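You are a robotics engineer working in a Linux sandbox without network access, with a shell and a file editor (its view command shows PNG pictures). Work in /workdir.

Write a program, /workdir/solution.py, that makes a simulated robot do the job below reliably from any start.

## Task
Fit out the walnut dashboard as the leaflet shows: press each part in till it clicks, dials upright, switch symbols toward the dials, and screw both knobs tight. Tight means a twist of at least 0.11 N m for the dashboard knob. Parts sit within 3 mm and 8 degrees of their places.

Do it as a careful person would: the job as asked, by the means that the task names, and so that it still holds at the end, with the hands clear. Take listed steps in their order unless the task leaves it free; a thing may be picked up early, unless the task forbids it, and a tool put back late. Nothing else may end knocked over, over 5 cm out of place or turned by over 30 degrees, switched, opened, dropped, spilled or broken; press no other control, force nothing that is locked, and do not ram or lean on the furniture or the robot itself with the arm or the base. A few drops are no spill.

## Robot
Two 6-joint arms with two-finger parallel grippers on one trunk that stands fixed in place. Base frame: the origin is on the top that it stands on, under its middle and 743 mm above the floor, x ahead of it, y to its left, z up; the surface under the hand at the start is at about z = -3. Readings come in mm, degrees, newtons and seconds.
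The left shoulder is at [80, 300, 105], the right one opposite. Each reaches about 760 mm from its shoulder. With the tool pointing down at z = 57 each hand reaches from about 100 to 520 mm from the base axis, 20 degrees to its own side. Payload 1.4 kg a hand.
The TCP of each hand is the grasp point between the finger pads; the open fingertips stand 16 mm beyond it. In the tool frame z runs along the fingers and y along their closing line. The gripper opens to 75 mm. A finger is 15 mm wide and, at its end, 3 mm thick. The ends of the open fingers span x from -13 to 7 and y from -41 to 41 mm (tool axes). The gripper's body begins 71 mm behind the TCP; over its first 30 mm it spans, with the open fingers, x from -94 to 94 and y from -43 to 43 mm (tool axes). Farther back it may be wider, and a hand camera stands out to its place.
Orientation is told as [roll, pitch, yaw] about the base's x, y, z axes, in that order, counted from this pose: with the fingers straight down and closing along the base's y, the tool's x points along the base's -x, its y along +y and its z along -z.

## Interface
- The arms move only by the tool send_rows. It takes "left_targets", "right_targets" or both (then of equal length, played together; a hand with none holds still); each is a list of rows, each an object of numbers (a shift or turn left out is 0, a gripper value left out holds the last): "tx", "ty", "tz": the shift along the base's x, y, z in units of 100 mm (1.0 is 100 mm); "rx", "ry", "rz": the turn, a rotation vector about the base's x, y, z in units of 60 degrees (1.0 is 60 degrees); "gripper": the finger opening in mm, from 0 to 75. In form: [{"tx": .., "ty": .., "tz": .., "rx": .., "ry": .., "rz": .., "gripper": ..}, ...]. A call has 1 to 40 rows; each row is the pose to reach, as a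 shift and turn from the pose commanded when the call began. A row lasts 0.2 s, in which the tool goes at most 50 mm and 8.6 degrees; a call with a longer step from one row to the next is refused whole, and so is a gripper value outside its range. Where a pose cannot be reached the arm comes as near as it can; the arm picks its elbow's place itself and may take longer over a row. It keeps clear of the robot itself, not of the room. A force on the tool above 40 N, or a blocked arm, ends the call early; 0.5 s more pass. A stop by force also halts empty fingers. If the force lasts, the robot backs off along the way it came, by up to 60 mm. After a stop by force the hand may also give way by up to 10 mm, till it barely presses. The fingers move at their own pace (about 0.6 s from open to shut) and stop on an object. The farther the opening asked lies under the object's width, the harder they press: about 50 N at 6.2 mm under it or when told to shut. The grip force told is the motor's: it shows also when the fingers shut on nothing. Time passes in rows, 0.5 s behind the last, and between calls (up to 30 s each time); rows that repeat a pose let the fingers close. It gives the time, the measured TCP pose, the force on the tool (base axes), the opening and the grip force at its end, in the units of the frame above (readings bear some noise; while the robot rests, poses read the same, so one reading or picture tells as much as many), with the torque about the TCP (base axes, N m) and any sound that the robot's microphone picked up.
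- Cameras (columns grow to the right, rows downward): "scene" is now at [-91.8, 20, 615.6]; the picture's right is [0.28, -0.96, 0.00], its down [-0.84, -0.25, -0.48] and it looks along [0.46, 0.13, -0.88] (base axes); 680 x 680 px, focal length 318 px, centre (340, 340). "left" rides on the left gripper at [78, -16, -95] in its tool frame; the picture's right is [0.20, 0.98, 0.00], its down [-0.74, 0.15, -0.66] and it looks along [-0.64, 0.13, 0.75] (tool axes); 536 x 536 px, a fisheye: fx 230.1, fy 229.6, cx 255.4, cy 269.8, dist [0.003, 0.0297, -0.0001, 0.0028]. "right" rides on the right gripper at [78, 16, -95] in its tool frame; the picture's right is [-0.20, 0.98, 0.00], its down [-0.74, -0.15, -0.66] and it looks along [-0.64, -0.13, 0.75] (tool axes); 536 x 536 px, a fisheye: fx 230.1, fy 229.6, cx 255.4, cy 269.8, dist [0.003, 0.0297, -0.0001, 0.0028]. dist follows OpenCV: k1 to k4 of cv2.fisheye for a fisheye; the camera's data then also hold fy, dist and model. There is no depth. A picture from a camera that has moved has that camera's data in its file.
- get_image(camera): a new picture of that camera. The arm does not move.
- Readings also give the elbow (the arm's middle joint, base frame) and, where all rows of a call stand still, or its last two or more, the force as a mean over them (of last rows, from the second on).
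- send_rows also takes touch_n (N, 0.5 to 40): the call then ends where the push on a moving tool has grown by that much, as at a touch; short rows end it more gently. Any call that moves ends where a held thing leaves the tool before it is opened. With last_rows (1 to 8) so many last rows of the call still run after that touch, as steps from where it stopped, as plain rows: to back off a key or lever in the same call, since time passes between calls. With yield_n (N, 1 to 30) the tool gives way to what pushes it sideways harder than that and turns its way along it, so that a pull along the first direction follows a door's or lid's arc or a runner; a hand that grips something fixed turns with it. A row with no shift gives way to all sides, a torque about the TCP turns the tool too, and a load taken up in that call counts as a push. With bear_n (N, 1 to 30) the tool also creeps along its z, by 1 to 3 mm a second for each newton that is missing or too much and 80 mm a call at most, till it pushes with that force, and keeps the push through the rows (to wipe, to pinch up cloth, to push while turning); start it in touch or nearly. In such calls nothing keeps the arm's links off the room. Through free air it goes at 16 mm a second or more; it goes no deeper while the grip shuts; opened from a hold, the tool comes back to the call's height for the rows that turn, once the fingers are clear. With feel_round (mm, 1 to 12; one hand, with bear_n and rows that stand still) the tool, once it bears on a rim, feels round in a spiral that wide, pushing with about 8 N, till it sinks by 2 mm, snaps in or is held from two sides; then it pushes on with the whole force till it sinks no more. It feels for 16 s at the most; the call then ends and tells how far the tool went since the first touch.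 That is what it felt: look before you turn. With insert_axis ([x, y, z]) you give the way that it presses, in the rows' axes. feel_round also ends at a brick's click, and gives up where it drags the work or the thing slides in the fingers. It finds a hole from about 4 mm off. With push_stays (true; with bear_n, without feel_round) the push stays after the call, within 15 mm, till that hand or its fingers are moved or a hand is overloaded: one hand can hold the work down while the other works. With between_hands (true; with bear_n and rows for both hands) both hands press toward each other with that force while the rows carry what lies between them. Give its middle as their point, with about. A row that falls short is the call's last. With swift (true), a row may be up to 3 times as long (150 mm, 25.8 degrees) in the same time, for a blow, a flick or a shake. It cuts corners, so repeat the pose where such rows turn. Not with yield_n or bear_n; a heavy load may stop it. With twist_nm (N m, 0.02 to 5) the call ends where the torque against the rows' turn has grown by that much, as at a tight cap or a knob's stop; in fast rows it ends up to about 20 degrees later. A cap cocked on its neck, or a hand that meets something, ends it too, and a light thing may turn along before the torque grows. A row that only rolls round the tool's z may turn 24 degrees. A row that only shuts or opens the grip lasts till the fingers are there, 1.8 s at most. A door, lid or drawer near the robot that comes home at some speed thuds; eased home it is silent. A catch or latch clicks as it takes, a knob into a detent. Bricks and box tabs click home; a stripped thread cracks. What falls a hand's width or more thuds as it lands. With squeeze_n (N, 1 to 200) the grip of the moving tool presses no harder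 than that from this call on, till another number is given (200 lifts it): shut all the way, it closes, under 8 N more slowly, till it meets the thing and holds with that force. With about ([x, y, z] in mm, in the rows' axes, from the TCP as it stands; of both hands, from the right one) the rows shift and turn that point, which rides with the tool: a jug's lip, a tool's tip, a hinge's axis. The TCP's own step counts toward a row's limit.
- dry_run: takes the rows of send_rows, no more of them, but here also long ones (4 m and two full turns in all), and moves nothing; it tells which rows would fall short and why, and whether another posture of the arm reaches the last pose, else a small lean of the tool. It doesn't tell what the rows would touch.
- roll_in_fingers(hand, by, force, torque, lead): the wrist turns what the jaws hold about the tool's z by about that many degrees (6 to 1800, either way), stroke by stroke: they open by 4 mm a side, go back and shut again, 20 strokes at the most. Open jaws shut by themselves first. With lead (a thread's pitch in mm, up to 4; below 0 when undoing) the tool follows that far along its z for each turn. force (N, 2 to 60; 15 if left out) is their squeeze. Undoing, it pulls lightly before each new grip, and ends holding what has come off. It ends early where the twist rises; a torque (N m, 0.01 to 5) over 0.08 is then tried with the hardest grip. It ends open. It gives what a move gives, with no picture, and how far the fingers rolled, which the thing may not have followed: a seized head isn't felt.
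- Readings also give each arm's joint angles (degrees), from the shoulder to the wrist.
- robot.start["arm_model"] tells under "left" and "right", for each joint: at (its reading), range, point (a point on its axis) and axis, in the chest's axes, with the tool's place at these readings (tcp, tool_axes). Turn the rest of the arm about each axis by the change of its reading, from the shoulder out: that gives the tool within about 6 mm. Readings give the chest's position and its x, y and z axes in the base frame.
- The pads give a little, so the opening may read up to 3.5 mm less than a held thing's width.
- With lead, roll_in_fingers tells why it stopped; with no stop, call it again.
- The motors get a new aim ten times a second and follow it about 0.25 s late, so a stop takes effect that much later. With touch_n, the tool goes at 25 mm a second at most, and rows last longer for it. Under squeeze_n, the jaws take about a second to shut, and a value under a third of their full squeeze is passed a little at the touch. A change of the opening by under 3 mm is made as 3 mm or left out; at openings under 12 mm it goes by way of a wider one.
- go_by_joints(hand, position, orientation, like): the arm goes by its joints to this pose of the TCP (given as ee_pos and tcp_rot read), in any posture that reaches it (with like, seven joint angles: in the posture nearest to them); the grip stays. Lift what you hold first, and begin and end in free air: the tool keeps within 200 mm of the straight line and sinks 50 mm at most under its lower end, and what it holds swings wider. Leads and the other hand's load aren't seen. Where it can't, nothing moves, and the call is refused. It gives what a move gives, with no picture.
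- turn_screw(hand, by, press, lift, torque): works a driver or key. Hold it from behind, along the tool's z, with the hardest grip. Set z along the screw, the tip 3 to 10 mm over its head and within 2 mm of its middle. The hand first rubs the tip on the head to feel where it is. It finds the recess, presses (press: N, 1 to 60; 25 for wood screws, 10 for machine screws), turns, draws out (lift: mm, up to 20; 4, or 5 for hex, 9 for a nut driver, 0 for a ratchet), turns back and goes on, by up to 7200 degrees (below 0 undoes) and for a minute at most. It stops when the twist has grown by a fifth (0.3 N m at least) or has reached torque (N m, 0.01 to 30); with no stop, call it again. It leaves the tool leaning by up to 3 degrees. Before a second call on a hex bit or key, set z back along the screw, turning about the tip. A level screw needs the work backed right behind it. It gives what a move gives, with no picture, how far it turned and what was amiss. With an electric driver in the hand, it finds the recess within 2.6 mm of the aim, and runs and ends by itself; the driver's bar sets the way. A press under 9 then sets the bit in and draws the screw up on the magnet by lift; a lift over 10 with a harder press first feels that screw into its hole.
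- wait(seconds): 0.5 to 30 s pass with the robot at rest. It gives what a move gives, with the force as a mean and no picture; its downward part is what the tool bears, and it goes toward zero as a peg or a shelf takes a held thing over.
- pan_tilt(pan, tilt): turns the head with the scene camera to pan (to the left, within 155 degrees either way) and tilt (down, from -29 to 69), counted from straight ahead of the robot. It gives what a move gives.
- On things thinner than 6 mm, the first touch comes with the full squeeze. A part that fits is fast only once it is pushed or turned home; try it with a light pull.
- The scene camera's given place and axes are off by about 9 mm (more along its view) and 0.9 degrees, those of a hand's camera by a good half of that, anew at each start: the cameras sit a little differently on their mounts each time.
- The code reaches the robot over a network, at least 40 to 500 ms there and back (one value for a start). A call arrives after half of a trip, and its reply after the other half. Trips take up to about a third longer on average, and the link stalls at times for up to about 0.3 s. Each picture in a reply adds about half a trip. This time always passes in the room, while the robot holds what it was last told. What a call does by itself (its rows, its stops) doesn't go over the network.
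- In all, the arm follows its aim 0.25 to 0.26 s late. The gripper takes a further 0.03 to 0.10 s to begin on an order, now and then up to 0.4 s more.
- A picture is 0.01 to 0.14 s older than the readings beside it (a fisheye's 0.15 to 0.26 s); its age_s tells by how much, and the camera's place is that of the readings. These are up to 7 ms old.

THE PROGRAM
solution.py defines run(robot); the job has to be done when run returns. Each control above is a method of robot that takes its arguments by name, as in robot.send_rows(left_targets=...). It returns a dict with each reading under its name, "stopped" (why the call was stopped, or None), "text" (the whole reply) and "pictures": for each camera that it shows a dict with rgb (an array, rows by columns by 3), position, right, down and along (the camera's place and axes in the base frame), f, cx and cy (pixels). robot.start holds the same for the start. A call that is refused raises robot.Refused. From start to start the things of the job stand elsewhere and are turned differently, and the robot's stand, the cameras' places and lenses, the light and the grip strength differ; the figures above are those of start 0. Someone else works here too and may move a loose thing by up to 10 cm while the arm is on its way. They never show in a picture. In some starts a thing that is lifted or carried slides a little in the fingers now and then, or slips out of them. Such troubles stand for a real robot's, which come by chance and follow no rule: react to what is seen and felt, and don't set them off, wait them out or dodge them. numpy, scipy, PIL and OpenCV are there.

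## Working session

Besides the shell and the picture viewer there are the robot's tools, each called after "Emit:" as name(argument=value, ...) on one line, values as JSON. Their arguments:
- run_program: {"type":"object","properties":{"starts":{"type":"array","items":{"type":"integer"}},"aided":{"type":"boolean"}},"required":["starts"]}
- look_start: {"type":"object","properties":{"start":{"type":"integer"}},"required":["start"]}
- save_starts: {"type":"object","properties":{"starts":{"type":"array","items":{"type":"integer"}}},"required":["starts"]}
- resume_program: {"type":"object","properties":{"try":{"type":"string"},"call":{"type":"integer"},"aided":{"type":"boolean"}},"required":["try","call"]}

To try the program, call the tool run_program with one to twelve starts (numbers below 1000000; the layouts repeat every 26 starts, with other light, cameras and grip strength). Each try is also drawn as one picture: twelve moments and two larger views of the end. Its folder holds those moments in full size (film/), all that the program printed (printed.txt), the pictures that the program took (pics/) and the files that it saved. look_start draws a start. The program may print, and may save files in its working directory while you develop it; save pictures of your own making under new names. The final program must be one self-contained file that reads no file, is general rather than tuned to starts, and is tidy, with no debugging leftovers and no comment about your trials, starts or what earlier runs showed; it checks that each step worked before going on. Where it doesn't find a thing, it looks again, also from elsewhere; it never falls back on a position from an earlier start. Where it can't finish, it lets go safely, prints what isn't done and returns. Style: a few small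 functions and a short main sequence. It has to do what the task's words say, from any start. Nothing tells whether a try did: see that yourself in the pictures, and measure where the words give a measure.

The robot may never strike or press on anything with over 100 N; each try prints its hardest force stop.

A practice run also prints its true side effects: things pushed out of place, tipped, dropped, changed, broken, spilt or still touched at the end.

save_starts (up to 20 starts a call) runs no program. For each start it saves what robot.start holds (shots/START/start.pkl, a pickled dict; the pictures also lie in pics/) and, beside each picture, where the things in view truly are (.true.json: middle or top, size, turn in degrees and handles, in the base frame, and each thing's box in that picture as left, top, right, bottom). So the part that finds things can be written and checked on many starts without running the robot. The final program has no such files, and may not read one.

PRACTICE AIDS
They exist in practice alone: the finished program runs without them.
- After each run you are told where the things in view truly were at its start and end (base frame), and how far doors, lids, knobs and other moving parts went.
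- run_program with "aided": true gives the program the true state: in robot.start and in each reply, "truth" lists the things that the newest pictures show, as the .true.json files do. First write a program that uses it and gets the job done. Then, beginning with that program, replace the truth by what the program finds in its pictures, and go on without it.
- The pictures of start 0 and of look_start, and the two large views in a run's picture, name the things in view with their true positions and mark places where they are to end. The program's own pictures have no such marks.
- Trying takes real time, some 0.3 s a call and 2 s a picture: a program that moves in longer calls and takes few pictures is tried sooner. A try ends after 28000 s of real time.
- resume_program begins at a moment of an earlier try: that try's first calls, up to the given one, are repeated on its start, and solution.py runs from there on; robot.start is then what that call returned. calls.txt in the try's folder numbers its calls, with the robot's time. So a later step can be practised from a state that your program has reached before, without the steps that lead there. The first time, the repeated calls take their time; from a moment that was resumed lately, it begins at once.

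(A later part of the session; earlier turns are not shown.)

```bash
cd /workdir/dev/src; cat 10_geometry.py 20_shapes.py 25_parts.py
```

```text
"""Fit out the walnut dashboard: dials, vents, lamps, switches, lighter, knobs.

Lengths are in mm and angles in radians; a pose is a 4 x 4 matrix in the base frame.
"""
import collections
import contextlib
import itertools

import cv2
import numpy as np
from scipy import ndimage, optimize
from scipy.spatial.transform import Rotation

DEG = np.pi / 180
X, Y, Z = range(3)
inv, norm = np.linalg.inv, np.linalg.norm


# ---------------------------------------------------------------- geometry

def shift(x=0.0, y=0.0, z=0.0):
    p = np.stack(np.broadcast_arrays(x, y, z), -1)
    pose = np.tile(np.eye(4), p.shape[:-1] + (1, 1))
    pose[..., :3, 3] = p
    return pose


def turn(axis, angle):
    i, j = (axis + 1) % 3, (axis + 2) % 3
    pose = np.tile(np.eye(4), np.shape(angle) + (1, 1))
    pose[..., i, i] = pose[..., j, j] = np.cos(angle)
    pose[..., j, i] = np.sin(angle)
    pose[..., i, j] = -np.sin(angle)
    return pose


def nudge(v):
    """The pose of a shift v[:3] and a rotation vector v[3:]."""
    pose = shift(*v[:3])
    pose[:3, :3] = cv2.Rodrigues(np.array(v[3:], float))[0]
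    return pose


def carry(pose, points):
    """Points (n x 3, or a single one) moved by one pose or by each of many."""
    points = np.asarray(points, float)
    if points.ndim == 1:
        return pose[..., :3, :3] @ points + pose[..., :3, 3]
    return points @ np.swapaxes(pose[..., :3, :3], -1, -2) + pose[..., None, :3, 3]


def rotvec(a, b):
    """The turn from pose b to pose a, in base axes."""
    return Rotation.from_matrix(a[..., :3, :3] @ np.swapaxes(b[..., :3, :3], -1, -2)).as_rotvec()


def grid(*axes):
    return np.array(list(itertools.product(*axes)), float)


def wrap(angle):
    return (angle + np.pi) % (2 * np.pi) - np.pi


# ---------------------------------------------------------------- the arm's chain

LOW = DEG * np.array([-148, -88, 2, -88, -88, -118])
HIGH = DEG * np.array([148, 118, 175, 88, 88, 118])
UPPER_ARM, FOREARM, WRIST, ELBOW_BEND = 264.0, 252.3, 74.0, 13.77 * DEG
STRETCHED = ELBOW_BEND + 12 * DEG  # the straightest elbow that is planned with
TOOL = np.array([44.0, 0.0, 166.3])


def chain(base, q):
    """The frames of the six links and of the tool at joint angles q."""
    q = np.moveaxis(q, -1, 0)
    steps = [base @ turn(Z, q[0]), shift(20) @ turn(Y, q[1]),
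             shift(z=UPPER_ARM) @ turn(Y, q[2] - ELBOW_BEND),
             shift(z=FOREARM) @ turn(Y, q[3] + ELBOW_BEND),
             shift(z=WRIST) @ turn(X, q[4]), turn(Z, q[5]), shift(*TOOL)]
    return list(itertools.accumulate(steps, np.matmul))


def solve(base, pose):
    """The joint angles for a tool pose; where it is too far away, the arm stays a little short of straight."""
    x, y, z = np.moveaxis(carry(pose, -TOOL) - base[:3, 3], -1, 0)
    heading = np.arctan2(y, x)
    m = turn(Z, -heading) @ pose
    pitch = np.arctan2(m[..., 0, 2], m[..., 2, 2]) % (2 * np.pi)
    r, h = np.hypot(x, y) - 20 - WRIST * np.sin(pitch), z - WRIST * np.cos(pitch)
    c = np.clip((r * r + h * h - UPPER_ARM ** 2 - FOREARM ** 2) / (2 * UPPER_ARM * FOREARM), -1, np.cos(9 * DEG))
    bend = np.arccos(c)
    lift = np.arctan2(r, h) - np.arctan2(FOREARM * np.sin(bend), UPPER_ARM + FOREARM * c)
    elbow = bend + ELBOW_BEND
    return np.stack([heading, lift, elbow, pitch - lift - elbow, -np.arcsin(np.clip(m[..., 1, 2], -1, 1)),
                     np.arctan2(m[..., 1, 0], m[..., 1, 1])], -1)


# ---------------------------------------------------------------- the gripper

DOWN = turn(Y, np.pi)
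OPEN = 75.0
PINCH, FINGERTIP = np.array([1.0, 0.0, 11.5]), np.array([2.0, 0.0, 16.0])  # where parts are held and pressed
# A finger's cross-sections in the tool frame: z, x of its back edge, thickness.
FINGER = np.array([(16, -4, 2), (0, -16, 5.5), (-20, -34, 10.5), (-38, -59, 17), (-58, -91, 24), (-75, -91, 24)])
FINGER_FRONT = 7.0
# Balls that fill a finger (x, y from its pad, z, radius) and the rest of the hand (x, y, z, radius).
FINGER_BALLS = np.array([(4.5, 1.5, 14, 2), (-2, 1.5, 14, 2), (4, 2.5, 6, 3), (-8, 2.5, 5, 3), (3, 4, -5, 4.5),
                         (-15, 4, -7, 4.5), (1, 6, -20, 7), (-28, 6, -22, 6), (-2, 9, -38, 10), (-46, 8, -39, 9),
                         (-4, 11, -57, 13), (-34, 11, -57, 13), (-64, 11, -54, 12), (-82, 7, -59, 10),
                         (-82, 18, -59, 10)])
HAND_BALLS = np.array([(x, y, -77, 14) for x in (-84, -44, -4) for y in (-31, 0, 31)]
                      + [(-44, 0, z, 32) for z in (-105, -140, -175)]
                      + [(-82, 0, -98, 18), (10, 5, -122, 10), (45, 10, -119, 10)])


# The robot keeps a wider hull clear of itself: the rims of the open fingers, whatever their opening, and the camera.
RIM = np.array([(6, 39, 16, 3.5), (5, 45, -13, 5), (4, 62, -55, 6), (-11, 44, -63, 23), (-87, 56, -57, 12),
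                (-30, 43, -30, 14), (-10, 39, 17, 3)])
HULL = np.vstack([*np.linspace(RIM, np.roll(RIM, 1, 0), 4, endpoint=False)])
HULL = np.vstack([HULL, HULL * [1, -1, 1, 1], (86, 18, -103, 12.5), (99, 15, -109, 6), (90, 27, -110, 11),
                  (-86, 0, -85, 15), (-44, 0, -150, 25)])


def hand_balls(width, side):
    """Balls (x, y, z, radius) that fill the hand and its camera, in the tool frame."""
    finger = FINGER_BALLS + [0, width / 2, 0, 0]
    return np.vstack([finger, finger * [1, -1, 1, 1], HAND_BALLS * [1, -side, 1, 1], [(89, -19 * side, -108, 21)]])


def finger_pieces(width):
    """The corners of convex pieces that make up both fingers."""
    return [np.array([(x, sign * (width / 2 + y), z) for z, back, thickness in pair
                      for x, y in ((back, 0), (FINGER_FRONT, 0), (FINGER_FRONT, thickness), (back, thickness))])
            for sign in (-1, 1) for pair in zip(FINGER, FINGER[1:])]


# ---------------------------------------------------------------- the dashboard

# The panel's frame: on its top, x to the right along the rows, y toward the dials.
PANEL_HALF, PANEL_HEIGHT, BENCH_HALF = (235, 95), 72.0, (585, 360)
LABELS = np.array([(x, 17, 0) for x in (-114, -38, 38, 114)] + [(x, -21, 0) for x in (-50, 0, 50)]
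                  + [(x, -78, 0) for x in (-100, -50, 0, 50, 100)] + [(x, -68, 0) for x in (-200, -148, 190)], float)
LABEL_SIZE = np.array([30, 7.5])
STUDS, STUD_HEIGHT = [(-200, -44), (-148, -44)], 13.0
LEAFLET_HALF, LEAFLET_LENGTH, LEAFLET_LEAN = 210, 297, 30 * DEG


class Box:
    """An obstacle: a box about the origin of its pose, its upright edges rounded."""

    def __init__(self, pose, half, rounding=0.0):
        self.pose, self.half, self.rounding = pose, np.array(half, float), rounding

    def distance(self, points):
        p = abs(carry(inv(self.pose), points)) - self.half
        x, y, z = p[..., 0] + self.rounding, p[..., 1] + self.rounding, p[..., 2]
        side = np.hypot(np.maximum(x, 0), np.maximum(y, 0)) + np.minimum(np.maximum(x, y), 0) - self.rounding
        return np.hypot(np.maximum(side, 0), np.maximum(z, 0)) + np.minimum(np.maximum(side, z), 0)

    def blocks(self, eye, points):
        """Whether the box lies between the eye and each point."""
        a, b = carry(inv(self.pose), eye), carry(inv(self.pose), points)
        near, far = np.sort([(sign * self.half - a) / (b - a + 1e-9) for sign in (-1, 1)], 0)
        return np.maximum(near.max(-1), 0) < np.minimum(far.min(-1), 1)


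def clearance(centres, radii, boxes):
    """The least gap between any ball and any box, for each set of balls (up to 60 mm)."""
    gap = np.full(centres.shape[:-1], 60.0)
    for box in boxes:
        extent = abs(box.pose[:3, :3]) @ box.half + 60 + radii.max()
        near = ((abs(centres[..., 0] - box.pose[0, 3]) < extent[0]) & (abs(centres[..., 1] - box.pose[1, 3]) < extent[1])
                & (abs(centres[..., 2] - box.pose[2, 3]) < extent[2]))
        gap[near] = np.minimum(gap[near], box.distance(centres[near]) - np.broadcast_to(radii, gap.shape)[near])
    return gap.min(-1)


# ---------------------------------------------------------------- the parts

BLACK, PAINT, CREAM, METAL, STEEL = range(5)
TELLING = np.array([1, 1, 1, 0.4, 0.3])  # how much each finish counts; metal mirrors what is round it


class Shape:
    """A body stacked along z from rings: (z, half width, finish up to the next ring).

    z = 0 rests on the panel once the part is home. With oblong, it has corners and is that much longer in y.
    """

    def __init__(self, name, rings, rests, oblong=None):
        self.name, self.oblong = name, oblong
        self.z, self.r, finishes = np.array(rings, float).T
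        self.bottom, self.top = self.z[0], self.z[-1]
        self.half = np.array([self.r.max(), self.r.max() + (oblong or 0), (self.top - self.bottom) / 2])
        self.middle = np.array([0, 0, self.bottom + self.half[2]])
        radius = norm(self.half[:2]) if oblong else self.half[0] + 2
        self.balls = np.array([(0, 0, self.bottom + radius / 2, radius), (0, 0, self.top - radius / 2, radius)])
        cuts = np.ceil(np.hypot(np.diff(self.z), np.diff(self.r)) / 4)
        steps = np.concatenate([i + np.arange(n) / n for i, n in enumerate(cuts)] + [[len(cuts)]])
        z, r = (np.interp(steps, np.arange(len(rings)), column)[:, None] for column in (self.z, self.r))
        x, y = np.cos(np.arange(41) * np.pi / 20), np.sin(np.arange(41) * np.pi / 20)
        if oblong:
            x, y = [x, y] / np.maximum(abs(x), abs(y))
        self.mesh(np.stack([r * x, (r + (oblong or 0)) * y, z + 0 * x], -1), finishes[steps[:-1].astype(int)])
        poses = [turn(Y, tilt * DEG) @ turn(Z, spin * DEG) @ shift(*-self.middle) for tilt, spin in rests]
        self.rests = [shift(z=-carry(pose, self.edges)[:, 2].min()) @ pose for pose in poses]

    def mesh(self, corners, finishes):
        """Facets with their areas and finishes, and the edges between each two of them."""
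        a, b, c, d = corners[:-1, :-1], corners[:-1, 1:], corners[1:, 1:], corners[1:, :-1]
        self.facets, self.areas = (a + b + c + d).reshape(-1, 3) / 4, np.cross(c - a, d - b).reshape(-1, 3) / 2
        self.finishes = np.repeat(finishes, a.shape[1]).astype(int)
        self.streaky = (self.finishes >= METAL) & (abs(self.areas[:, 2]) < norm(self.areas, axis=1) / 3)
        index = np.arange(len(self.facets)).reshape(a.shape[:2])
        self.edges = np.concatenate([b + c, (c + d)[:-1]]).reshape(-1, 3) / 2
        self.spans = np.concatenate([c - b, (c - d)[:-1]]).reshape(-1, 3)
        self.between = np.stack([np.r_[index, index[:-1]].ravel(), np.r_[np.roll(index, -1, 1), index[1:]].ravel()])

    def exposed(self, points, eye):
        """Whether the body leaves the line from each point to the eye free."""
        rays = (eye - points) / norm(eye - points, axis=1, keepdims=True)
        x, y, z = (points + rays * np.array([1, 2, 4, 7, 10, 14, 19, 25, 32, 40])[:, None, None]).T
        r = np.maximum(abs(x), abs(y) - self.oblong) if self.oblong else np.hypot(x, y)
        return (r > np.interp(z, self.z, self.r, 0, 0) - 0.4).all(1)

    def aspect(self, eye):
        """What an eye sees: the outlines' edges, and the facets with their apparent areas."""
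        rays = eye - self.facets
        areas = (self.areas * rays).sum(1) / norm(rays, axis=1)
        looks = np.where(areas > 0, self.finishes, -1)[self.between]
        edges, facets = np.flatnonzero(looks[0] != looks[1]), np.flatnonzero(areas > 0)[::2]
        facets = facets[self.exposed(self.facets[facets], eye)]
        return edges[self.exposed(self.edges[edges], eye)], facets, 2 * areas[facets]


def bezelled(body, rim):
    return [(-34, 0, body), (-34, 24.2, body), (-32, 25.8, body), (0, 25.8, rim), (0, 28.6, rim), (9.7, 28.6, rim)]


# Rests are (tilt, spin) in degrees; the first is how the part is delivered.
DIAL = Shape("dial", bezelled(PAINT, METAL) + [(9.7, 24.3, BLACK), (9.7, 18.1, PAINT), (9.7, 13.8, BLACK), (9.7, 0, BLACK)],
             [(0, 0), (85, 0), (180, 0)])
VENT = Shape("vent", bezelled(BLACK, BLACK) + [(9.7, 5, METAL), (9.7, 0, METAL)], [(0, 0), (85, 0), (180, 0)])
LAMP = Shape("lamp", [(-21.5, 0, BLACK), (-21.5, 3.9, BLACK), (-19.5, 5.9, BLACK), (0, 5.9, METAL), (0, 9, METAL),
                      (2.3, 9, METAL), (2.3, 8.6, PAINT), (10, 8.3, PAINT), (13, 7.3, PAINT), (13.5, 5, PAINT),
                      (13.5, 0, PAINT)], [(90, 0), (79, 0), (0, 0), (180, 0)])
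SWITCH = Shape("switch", [(-25, 0, BLACK), (-25, 9.4, BLACK), (0, 9.8, PAINT), (0, 12.4, PAINT), (7.9, 12.4, PAINT),
                          (7.9, 8.8, PAINT), (11.8, 8.8, PAINT), (11.8, 0, PAINT)],
               [(84, 0), (83, 90), (0, 0), (180, 0)], oblong=4.4)
LIGHTER = Shape("lighter", [(-25.7, 0, STEEL), (-25.7, 9.8, STEEL), (-24, 10.4, STEEL), (0, 10.4, METAL), (0, 13.3, METAL),
                            (15.5, 12.5, METAL), (15.5, 8.1, BLACK), (16, 8.1, BLACK), (16, 0, BLACK)],
                [(83, 0), (0, 0), (180, 0)])
KNOB = Shape("knob", [(0, 0, BLACK), (0, 7.85, BLACK), (11.2, 7.85, BLACK), (12.7, 13.5, BLACK), (23.2, 13.8, BLACK),
                      (25.7, 11.4, BLACK), (25.8, 8.25, CREAM), (25.8, 0, CREAM)], [(0, 0), (90, 0), (180, 0)])
BLOCK = Shape("block", [(0, 0, PAINT), (0, 20, PAINT), (26, 20, PAINT), (26, 0, PAINT)], [(0, 0)], 50)

HUES = {"red": (0, 13), "wooden": (27, 11), "yellow": (47, 11), "green": (135, 35), "blue": (220, 30)}
# The leaflet's steps: shape, colour and place on the panel.
JOBS = [(DIAL, "yellow", -114, 54), (DIAL, "blue", -38, 54), (DIAL, "green", 38, 54), (DIAL, "red", 114, 54),
        (VENT, "black", -190, 54), (VENT, "black", 190, 54),
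        (LAMP, "green", -50, -5), (LAMP, "red", 0, -5), (LAMP, "blue", 50, -5),
        (SWITCH, "white", -100, -52), (SWITCH, "blue", -50, -52), (SWITCH, "red", 0, -52),
        (SWITCH, "green", 50, -52), (SWITCH, "yellow", 100, -52), (LIGHTER, "chrome", 190, -44),
        (KNOB, "black", *STUDS[0]), (KNOB, "black", *STUDS[1])]


class Part:
    def __init__(self, shape, colour, *place):
        self.shape, self.colour, self.place = shape, colour, place
        self.name = f"{colour} {shape.name}"
        self.pose = None
        self.decoys, self.mishaps = [], []  # places where it was looked for in vain; tool poses at its setbacks
        self.presses_left = 0  # once it sits in its hole
        self.carried = self.done = False

    def centre(self):
        return carry(self.pose, self.shape.middle)

    def box(self):
        shape = self.shape
        return Box(self.pose @ shift(*shape.middle), shape.half, 0 if shape.oblong else shape.half[0])
```

```bash
cd /workdir/dev/src; cat 30_arm.py 40_view.py
```

```text
# ---------------------------------------------------------------- an arm

# The spread of what calibration finds: joint zeros, camera shift and turn, base shift and lean.
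ERROR_SPREAD = np.r_[DEG * np.array([1, 0.7, 0.7, 2, 2, 2]), [6] * 3, [0.5 * DEG] * 3, [8, 8, 4], [1.2 * DEG] * 2]
SAG = DEG * np.array([0, 1.7, 0.3, 2.1, 2.6, 0]) / 1000  # per mm of the hand's lever
WRIST_PLAY, BASE_PLAY = DEG * np.array([0, 0, 0, 0.1, 0.14, 0]), 0.11 * DEG


class Setback(Exception):
    """A step did not work; the part has to be looked for and tried again."""


class Arm:
    def __init__(self, robot, name):
        self.robot, self.name = robot, name
        model, picture = robot.start["arm_model"][name], robot.start["pictures"][name]
        self.base = shift(*model["point"][0][:2], round(robot.start["chest position"][2]) + model["point"][1][2])
        self.side = np.sign(self.base[1, 3])
        self.errors = np.zeros(len(ERROR_SPREAD))
        self.held, self.hold = None, None
        self.clicks, self.q = 0, None
        self.note(robot.start)
        self.aim, self.aim_known = self.read_pose, False
        self.lens, self.grey = Lens(picture), np.float32(150)
        self.mount = inv(self.read_pose) @ camera_pose(picture)
        self.rest = DEG * np.array([25 * self.side, -35, 110, 60, 0, 0])

    def note(self, reply):
        self.reply = reply
        roll, pitch, yaw = DEG * np.array(reply[self.name + "_tcp_rot"])
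        self.read_pose = shift(*reply[self.name + "_ee_pos"]) @ turn(Z, yaw) @ turn(Y, pitch) @ turn(X, roll) @ DOWN
        self.width = reply[self.name + "_width"]
        self.force = np.array(reply[self.name + "_wrist_force"])
        self.follow(self.read_pose)

    def follow(self, read_pose):
        """Take the joint angles from a reading; the first link trails its motor by the gear's play."""
        q = solve(self.base, read_pose)
        if self.q is not None:
            q[0] = np.clip(self.q[0], q[0] - BASE_PLAY, q[0] + BASE_PLAY)
        self.q = q

    # The calibrated model.

    def sag(self, q):
        links = chain(self.base, q)
        weight = carry(links[5], [5, 0, 70])
        lever = np.stack([np.cross(weight - link[..., :3, 3], link[..., :3, axis])[..., 2]
                          for link, axis in zip(links, (Z, Y, Y, Y, X, Z))], -1)
        return SAG * lever + WRIST_PLAY * np.tanh(lever / 8)

    def true_base(self):
        return self.base @ nudge(np.r_[self.errors[12:], 0])

    def true_mount(self):
        return shift(*self.errors[6:9]) @ self.mount @ nudge(np.r_[0, 0, 0, self.errors[9:12]])

    def links(self, q):
        return chain(self.true_base(), q + self.errors[:6] + self.sag(q))

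    def tool(self):
        return self.links(self.q)[-1]

    def aimed(self):
        return self.links(solve(self.base, self.aim))[-1]

    def angles(self, pose):
        """The angles to command for a true tool pose."""
        q = solve(np.eye(4), inv(self.true_base()) @ pose) - self.errors[:6]
        return q - self.sag(q)

    def joints(self, pose, spare=2 * DEG):
        """The same, but NaN where the arm cannot take the pose."""
        q = self.angles(pose)
        fits = ((q > LOW + spare) & (q < HIGH - spare)).all(-1) & (q[..., 2] > STRETCHED + spare)
        return np.where(fits[..., None], q, np.nan)

    def balls(self, q, width, laden=True):
        """Centres and radii of balls that fill the hand, its load and the arm from the elbow on."""
        links = self.links(q)
        sets = [(links[6], hand_balls(width, self.side)),
                (links[3], np.array([(-70, 0, WRIST, 42), (0, 0, 0, 45), (-45, 0, 25, 35)])),
                (links[2], np.array([(-25, 0, z, 48) for z in (0, 65, 130, 190)]))]
        if laden and self.held:
            sets.append((links[6] @ self.hold, self.held.shape.balls))
        return np.concatenate([carry(link, b[:, :3]) for link, b in sets], -2), np.concatenate([b[:, 3] for _, b in sets])

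    def boxes(self, q=None):
        """Boxes round the shoulder, the upper arm, the forearm and the hand."""
        links = self.links(self.q if q is None else q)
        return [Box(self.true_base() @ shift(z=-30), (42, 42, 72), 42),
                Box(links[1] @ shift(z=UPPER_ARM / 2), (40, 45, UPPER_ARM / 2 + 30), 30),
                Box(links[2] @ shift(-25, 0, FOREARM / 2), (50, 50, FOREARM / 2 + 45), 30),
                Box(links[6] @ shift(0, 0, -110), (115, 60, 126), 30)]

    def self_gap(self, q):
        """The hand's gap to what the robot keeps it from, or the wrist's to the zone over the shoulder."""
        links, hull = chain(self.base, q), HULL * [1, -self.side, 1, 1]
        opposite = shift(y=-2 * self.base[1, 3]) @ self.base
        mounts = [Box(base @ shift(0, y, -100), (depth, 42, 50), 38)
                  for base in (self.base, opposite) for y, depth in ((-68, 42), (0, 38), (68, 42))]
        gaps = [clearance(carry(links[6], hull[:, :3]), hull[:, 3], mounts) - 3, (inv(links[0]) @ links[4])[..., 0, 3] - 70]
        true_links, resting = self.links(q), chain(opposite, self.rest * [-1, 1, 1, 1, 1, 1])
        for upper, hand, margin in ((links, links, 3), (true_links, true_links, -4), (resting, links, 7)):
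            x, y, z = carry(inv(upper[1]) @ hand[6], hull[:, :3]).T
            for back, length, radius in ((7, 39, 50), (4, UPPER_ARM, 36)):
                away = np.sqrt((x + back) ** 2 + y ** 2 + (z - np.clip(z, -5, length)) ** 2).T
                gaps.append((away - hull[:, 3]).min(-1) - radius - margin)
        return np.min(gaps, 0)

    # Moves.

    def call(self, control, **arguments):
        """Run one of the robot's controls. False if the hand is not aimed where rows told it to go."""
        try:
            reply = getattr(self.robot, control)(**arguments)
        except self.robot.Refused as refusal:
            raise Setback(f"{control} was refused: {refusal}") from refusal
        self.note(reply)
        self.clicks += "snap" in reply["text"] or "click" in reply["text"]
        if control != "send_rows" or reply["stopped"] or "out of reach" in reply["text"]:
            self.aim, self.aim_known = self.read_pose, False
            return False
        return True

    def send(self, poses, gripper=None, **options):
        """Command poses as rows, and a moment to come to rest. False if the call ended early."""
        poses = [*poses, poses[-1], poses[-1]]
        for first in range(0, len(poses), 40):
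            batch = np.array(poses[first:first + 40])
            steps = np.c_[(batch - self.aim)[:, :3, 3] / 100, rotvec(batch, self.aim) / (60 * DEG)]
            rows = [dict(zip(("tx", "ty", "tz", "rx", "ry", "rz"), step)) for step in steps.tolist()]
            if gripper is not None:
                rows[0]["gripper"] = float(np.clip(gripper, 0, OPEN))
            arrived = self.call("send_rows", **{self.name + "_targets": rows}, **options)
            if arrived:
                self.aim = batch[-1]
            if self.held and self.width < 6:
                raise Setback("it slipped out of the fingers")
            if not arrived:
                return False
        return True

    def resync(self):
        """In free air, make the commanded pose known again. The robot refuses this close to itself; then it has to wait."""
        aim = self.read_pose
        with contextlib.suppress(Setback):
            self.call("go_by_joints", hand=self.name, position=self.reply[self.name + "_ee_pos"],
                      orientation=self.reply[self.name + "_tcp_rot"])
            self.aim, self.aim_known = aim, True

    def sweep(self, stations, gripper=None, pace=1.0):
        """Go through joint stations, easing in and out."""
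        if not self.aim_known:
            self.resync()
        stations = np.vstack([solve(self.base, self.aim), *stations])
        q = np.concatenate([np.linspace(a, b, 200) for a, b in zip(stations, stations[1:])])
        poses = chain(self.base, q)[-1]
        effort = np.r_[0, np.cumsum(np.maximum(norm(np.diff(poses[:, :3, 3], axis=0), axis=1) / 42,
                                               norm(rotvec(poses[1:], poses[:-1]), axis=1) / (7.2 * DEG)))] / pace
        count = int(effort[-1]) + 3
        speed = np.minimum(np.minimum(np.arange(count) + 1, count - np.arange(count)), 3)
        marks = np.cumsum(speed) / speed.sum() * effort[-1]
        rows = chain(self.base, np.stack([np.interp(marks, effort, column) for column in q.T], -1))[-1]
        if not self.send(rows, gripper):
            raise Setback("the arm was stopped on its way")

    def line(self, pose, step=12.0, gripper=None, **options):
        """Aim the true tool straight to a pose, as far as the arm can follow."""
        start = self.aimed() @ shift(*PINCH)
        move, spin = carry(pose, PINCH) - start[:3, 3], start[:3, :3].T @ rotvec(pose, start)
        count = int(max(norm(move) / step, norm(spin) / (5 * DEG))) + 1
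        q = self.angles(np.array([shift(*move * t) @ start @ nudge(np.r_[0, 0, 0, spin * t]) @ shift(*-PINCH)
                                  for t in np.arange(1, count + 1) / count]))
        return self.send(chain(self.base, np.clip(q, LOW, HIGH))[-1], gripper, **options)

    def glide(self, x=0.0, y=0.0, z=0.0, **options):
        return self.line(shift(x, y, z) @ self.aimed(), **options)

    def approach(self, pose, point, within):
        """Go to a near pose and work off the joints' friction till a point of the tool is there, within (aside, high)."""
        self.line(pose @ inv(self.tool()) @ self.aimed(), 8)
        for tries_left in range(6, -1, -1):
            tool = self.tool()
            miss, twist = carry(pose, point) - carry(tool, point), rotvec(pose, tool)
            off = np.array([norm(miss[:2]), abs(miss[2])]) > within
            blocked = norm(miss) > 20 or norm(self.force) > 12
            if not tries_left or blocked or not (off.any() or norm(twist) > 1 * DEG):
                return miss
            pivot = shift(*carry(self.aimed(), point))
            self.line(pivot @ nudge(np.r_[miss * [0.8, 0.8, 0.55], 0.7 * twist]) @ inv(pivot) @ self.aimed())

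    def lower(self, pose, point, lag):
        """Let the tool down to a pose, or till it lags that far behind its aim. Gives the height that is left."""
        slack = (carry(self.tool(), point) - carry(self.aimed(), point))[2]
        for _ in range(30):
            miss = carry(pose, point) - carry(self.tool(), point)
            behind = (carry(self.tool(), point) - carry(self.aimed(), point))[2] - slack
            if miss[2] > -1 or behind > lag or not self.glide(*miss[:2] / 2, max(miss[2], -3)):
                break
        if behind > lag:
            self.glide(z=behind)
        return -miss[2]

    def grip(self, opening, **options):
        self.send([self.aim], opening, **options)


# ---------------------------------------------------------------- pictures

SIGHT = 480.0  # how far off a small part can still be made out


def camera_pose(picture):
    pose = shift(*picture["position"])
    pose[:3, :3] = Rotation.from_matrix(np.c_[picture["right"], picture["down"], picture["along"]]).as_matrix()
    return pose


def sample(image, pixels, how=cv2.INTER_LINEAR):
    """The image's values at an array of (column, row) places."""
    flat = np.asarray(pixels, np.float32).reshape(-1, 2)
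    table = np.pad(flat, ((0, 1024 - len(flat) % 1024), (0, 0))).reshape(-1, 1024, 2)
    values = cv2.remap(image, table, None, how).reshape((-1,) + image.shape[2:])
    return values[:len(flat)].reshape(np.shape(pixels)[:-1] + image.shape[2:])


def plane(xs, ys):
    return np.stack(np.broadcast_arrays(xs[None], ys[:, None], 0.0), -1)


def peak(values):
    """The place (between samples) and the height of the maximum along the last axis."""
    i = np.argmax(values[..., 1:-1], -1) + 1
    a, b, c = (np.take_along_axis(values, i[..., None] + k, -1)[..., 0] for k in (-1, 0, 1))
    return i + np.clip(0.5 * (a - c) / np.minimum(a - 2 * b + c, -1e-9), -1, 1), b


class Lens:
    def __init__(self, picture):
        self.focal = np.array([picture["f"], picture["fy"]])
        self.centre = np.array([picture["cx"], picture["cy"]])
        self.bend = np.r_[picture["dist"][::-1], 1]
        self.shape = picture["rgb"].shape[:2]

    def project(self, points):
        off = np.hypot(points[..., 0], points[..., 1]) + 1e-9
        angle = np.arctan2(off, points[..., 2])
        scale = angle * np.polyval(self.bend, angle ** 2) / off
        return points[..., :2] * scale[..., None] * self.focal + self.centre


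def open_field(lens, hands):
    """The pixels that grippers leave free; each is given as its pose before the camera and its opening."""
    free = cv2.circle(np.zeros(lens.shape, np.uint8), lens.centre.round().astype(int).tolist(), 268, 1, -1)
    for pose, width in hands:
        for piece in finger_pieces(width):
            cv2.fillConvexPoly(free, cv2.convexHull(lens.project(carry(pose, piece)).round().astype(np.int32)), 0)
    free[int(lens.project(carry(hands[0][0], [(-90, 0, -62), (7, 0, -62)]))[:, 1].min()):] = 0
    return cv2.erode(free, np.ones((7, 7), np.uint8), borderValue=0)


class View:
    """A picture from a hand's camera, with the camera's pose and what stands in its way."""

    def __init__(self, arm, rgb, screens, hands):
        self.arm, self.rgb, self.screens, self.q = arm, rgb, screens, arm.q
        self.place()
        self.field = open_field(arm.lens, [(inv(self.camera) @ hand.tool(), hand.width) for hand in hands])

    def place(self, correction=np.eye(4)):
        self.tool = correction @ self.arm.links(self.q)[-1]
        self.camera = self.tool @ self.arm.true_mount()

    def colours(self, pixels):
        """In units of the table's grey."""
        return sample(self.rgb, pixels) / self.arm.grey

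    def project(self, points):
        return self.arm.lens.project(carry(inv(self.camera), points))

    def covers(self, spots):
        return self.shows(spots) & (norm(spots - self.camera[:3, 3], axis=1) < SIGHT)

    def shows(self, points, boxes=()):
        seen = sample(self.field, self.project(points), cv2.INTER_NEAREST) > 0
        for box in [*self.screens, *boxes]:
            seen &= ~box.blocks(self.camera[:3, 3], points)
        return seen


# ---------------------------------------------------------------- calibration marks

def find_labels(view, panel, half):
    """Where the view shows grey name plates on the wood, in the panel's frame."""
    redness = view.rgb[..., 0].astype(np.float32) - view.rgb[..., 2]

    def look(image, points):
        return sample(image, view.project(carry(panel, points)), cv2.INTER_CUBIC)

    area = plane(np.arange(-half[0], half[0]), np.arange(-half[1], half[1]))
    plate = np.pad(np.zeros((7, 29), np.float32), ((3, 3), (6, 6)), constant_values=1)
    likeness = cv2.matchTemplate(look(redness, area), plate, cv2.TM_CCOEFF_NORMED)
    found = []
    for row, column in np.argwhere((likeness > 0.65) & (likeness == ndimage.maximum_filter(likeness, (11, 31)))):
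        centre = area[row + 6, column + 20]
        patch = look(redness, centre + plane(np.arange(-80, 81) / 4, np.arange(-30, 31) / 4))
        ends = []
        for profile in (patch[22:39].mean(0), patch[:, 36:125].mean(1)):
            slope, middle = ndimage.gaussian_filter1d(profile, 3, order=1), len(profile) // 2
            ends.append([peak(-slope[middle::-1]), peak(slope[middle:])])
        reach, contrast = np.moveaxis(ends, -1, 0)
        rim = centre + grid([-17.5, 0, 17.5], [-5.5, 5.5], [0])
        if ((abs(reach.sum(1) / 4 / LABEL_SIZE - 1) < [0.2, 0.35]).all() and contrast.min() > 0.6
                and look(view.rgb, rim).max() < 240 and look(redness, rim).min() > 12):
            found.append(centre + np.r_[(reach[:, 1] - reach[:, 0]) / 8, 0])
    return np.reshape(found, (-1, 3))


def name_labels(points):
    """For found plates, the index of each in LABELS (or -1), from their pattern alone."""
    seen, known = points @ [1, 1j, 0], LABELS @ [1, 1j, 0]
    i, j, k, m = np.indices((len(seen), len(seen), len(known), len(known))).reshape(4, -1)
    scale = (known[k] - known[m]) / (seen[i] - seen[j] + 1e-9)
    keep = (abs(scale - 1) < 0.3) & (k < m)
    if keep.any():
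        misses = abs((scale[keep, None] * (seen - seen[i[keep], None]) + known[k[keep], None])[..., None] - known)
        best = misses[np.maximum(0, 1 - (misses.min(2) / 8) ** 2).sum(1).argmax()]
        if (best.min(1) < 8).sum() >= 8:
            return np.where(best.min(1) < 8, best.argmin(1), -1)
    return np.full(len(seen), -1)
```

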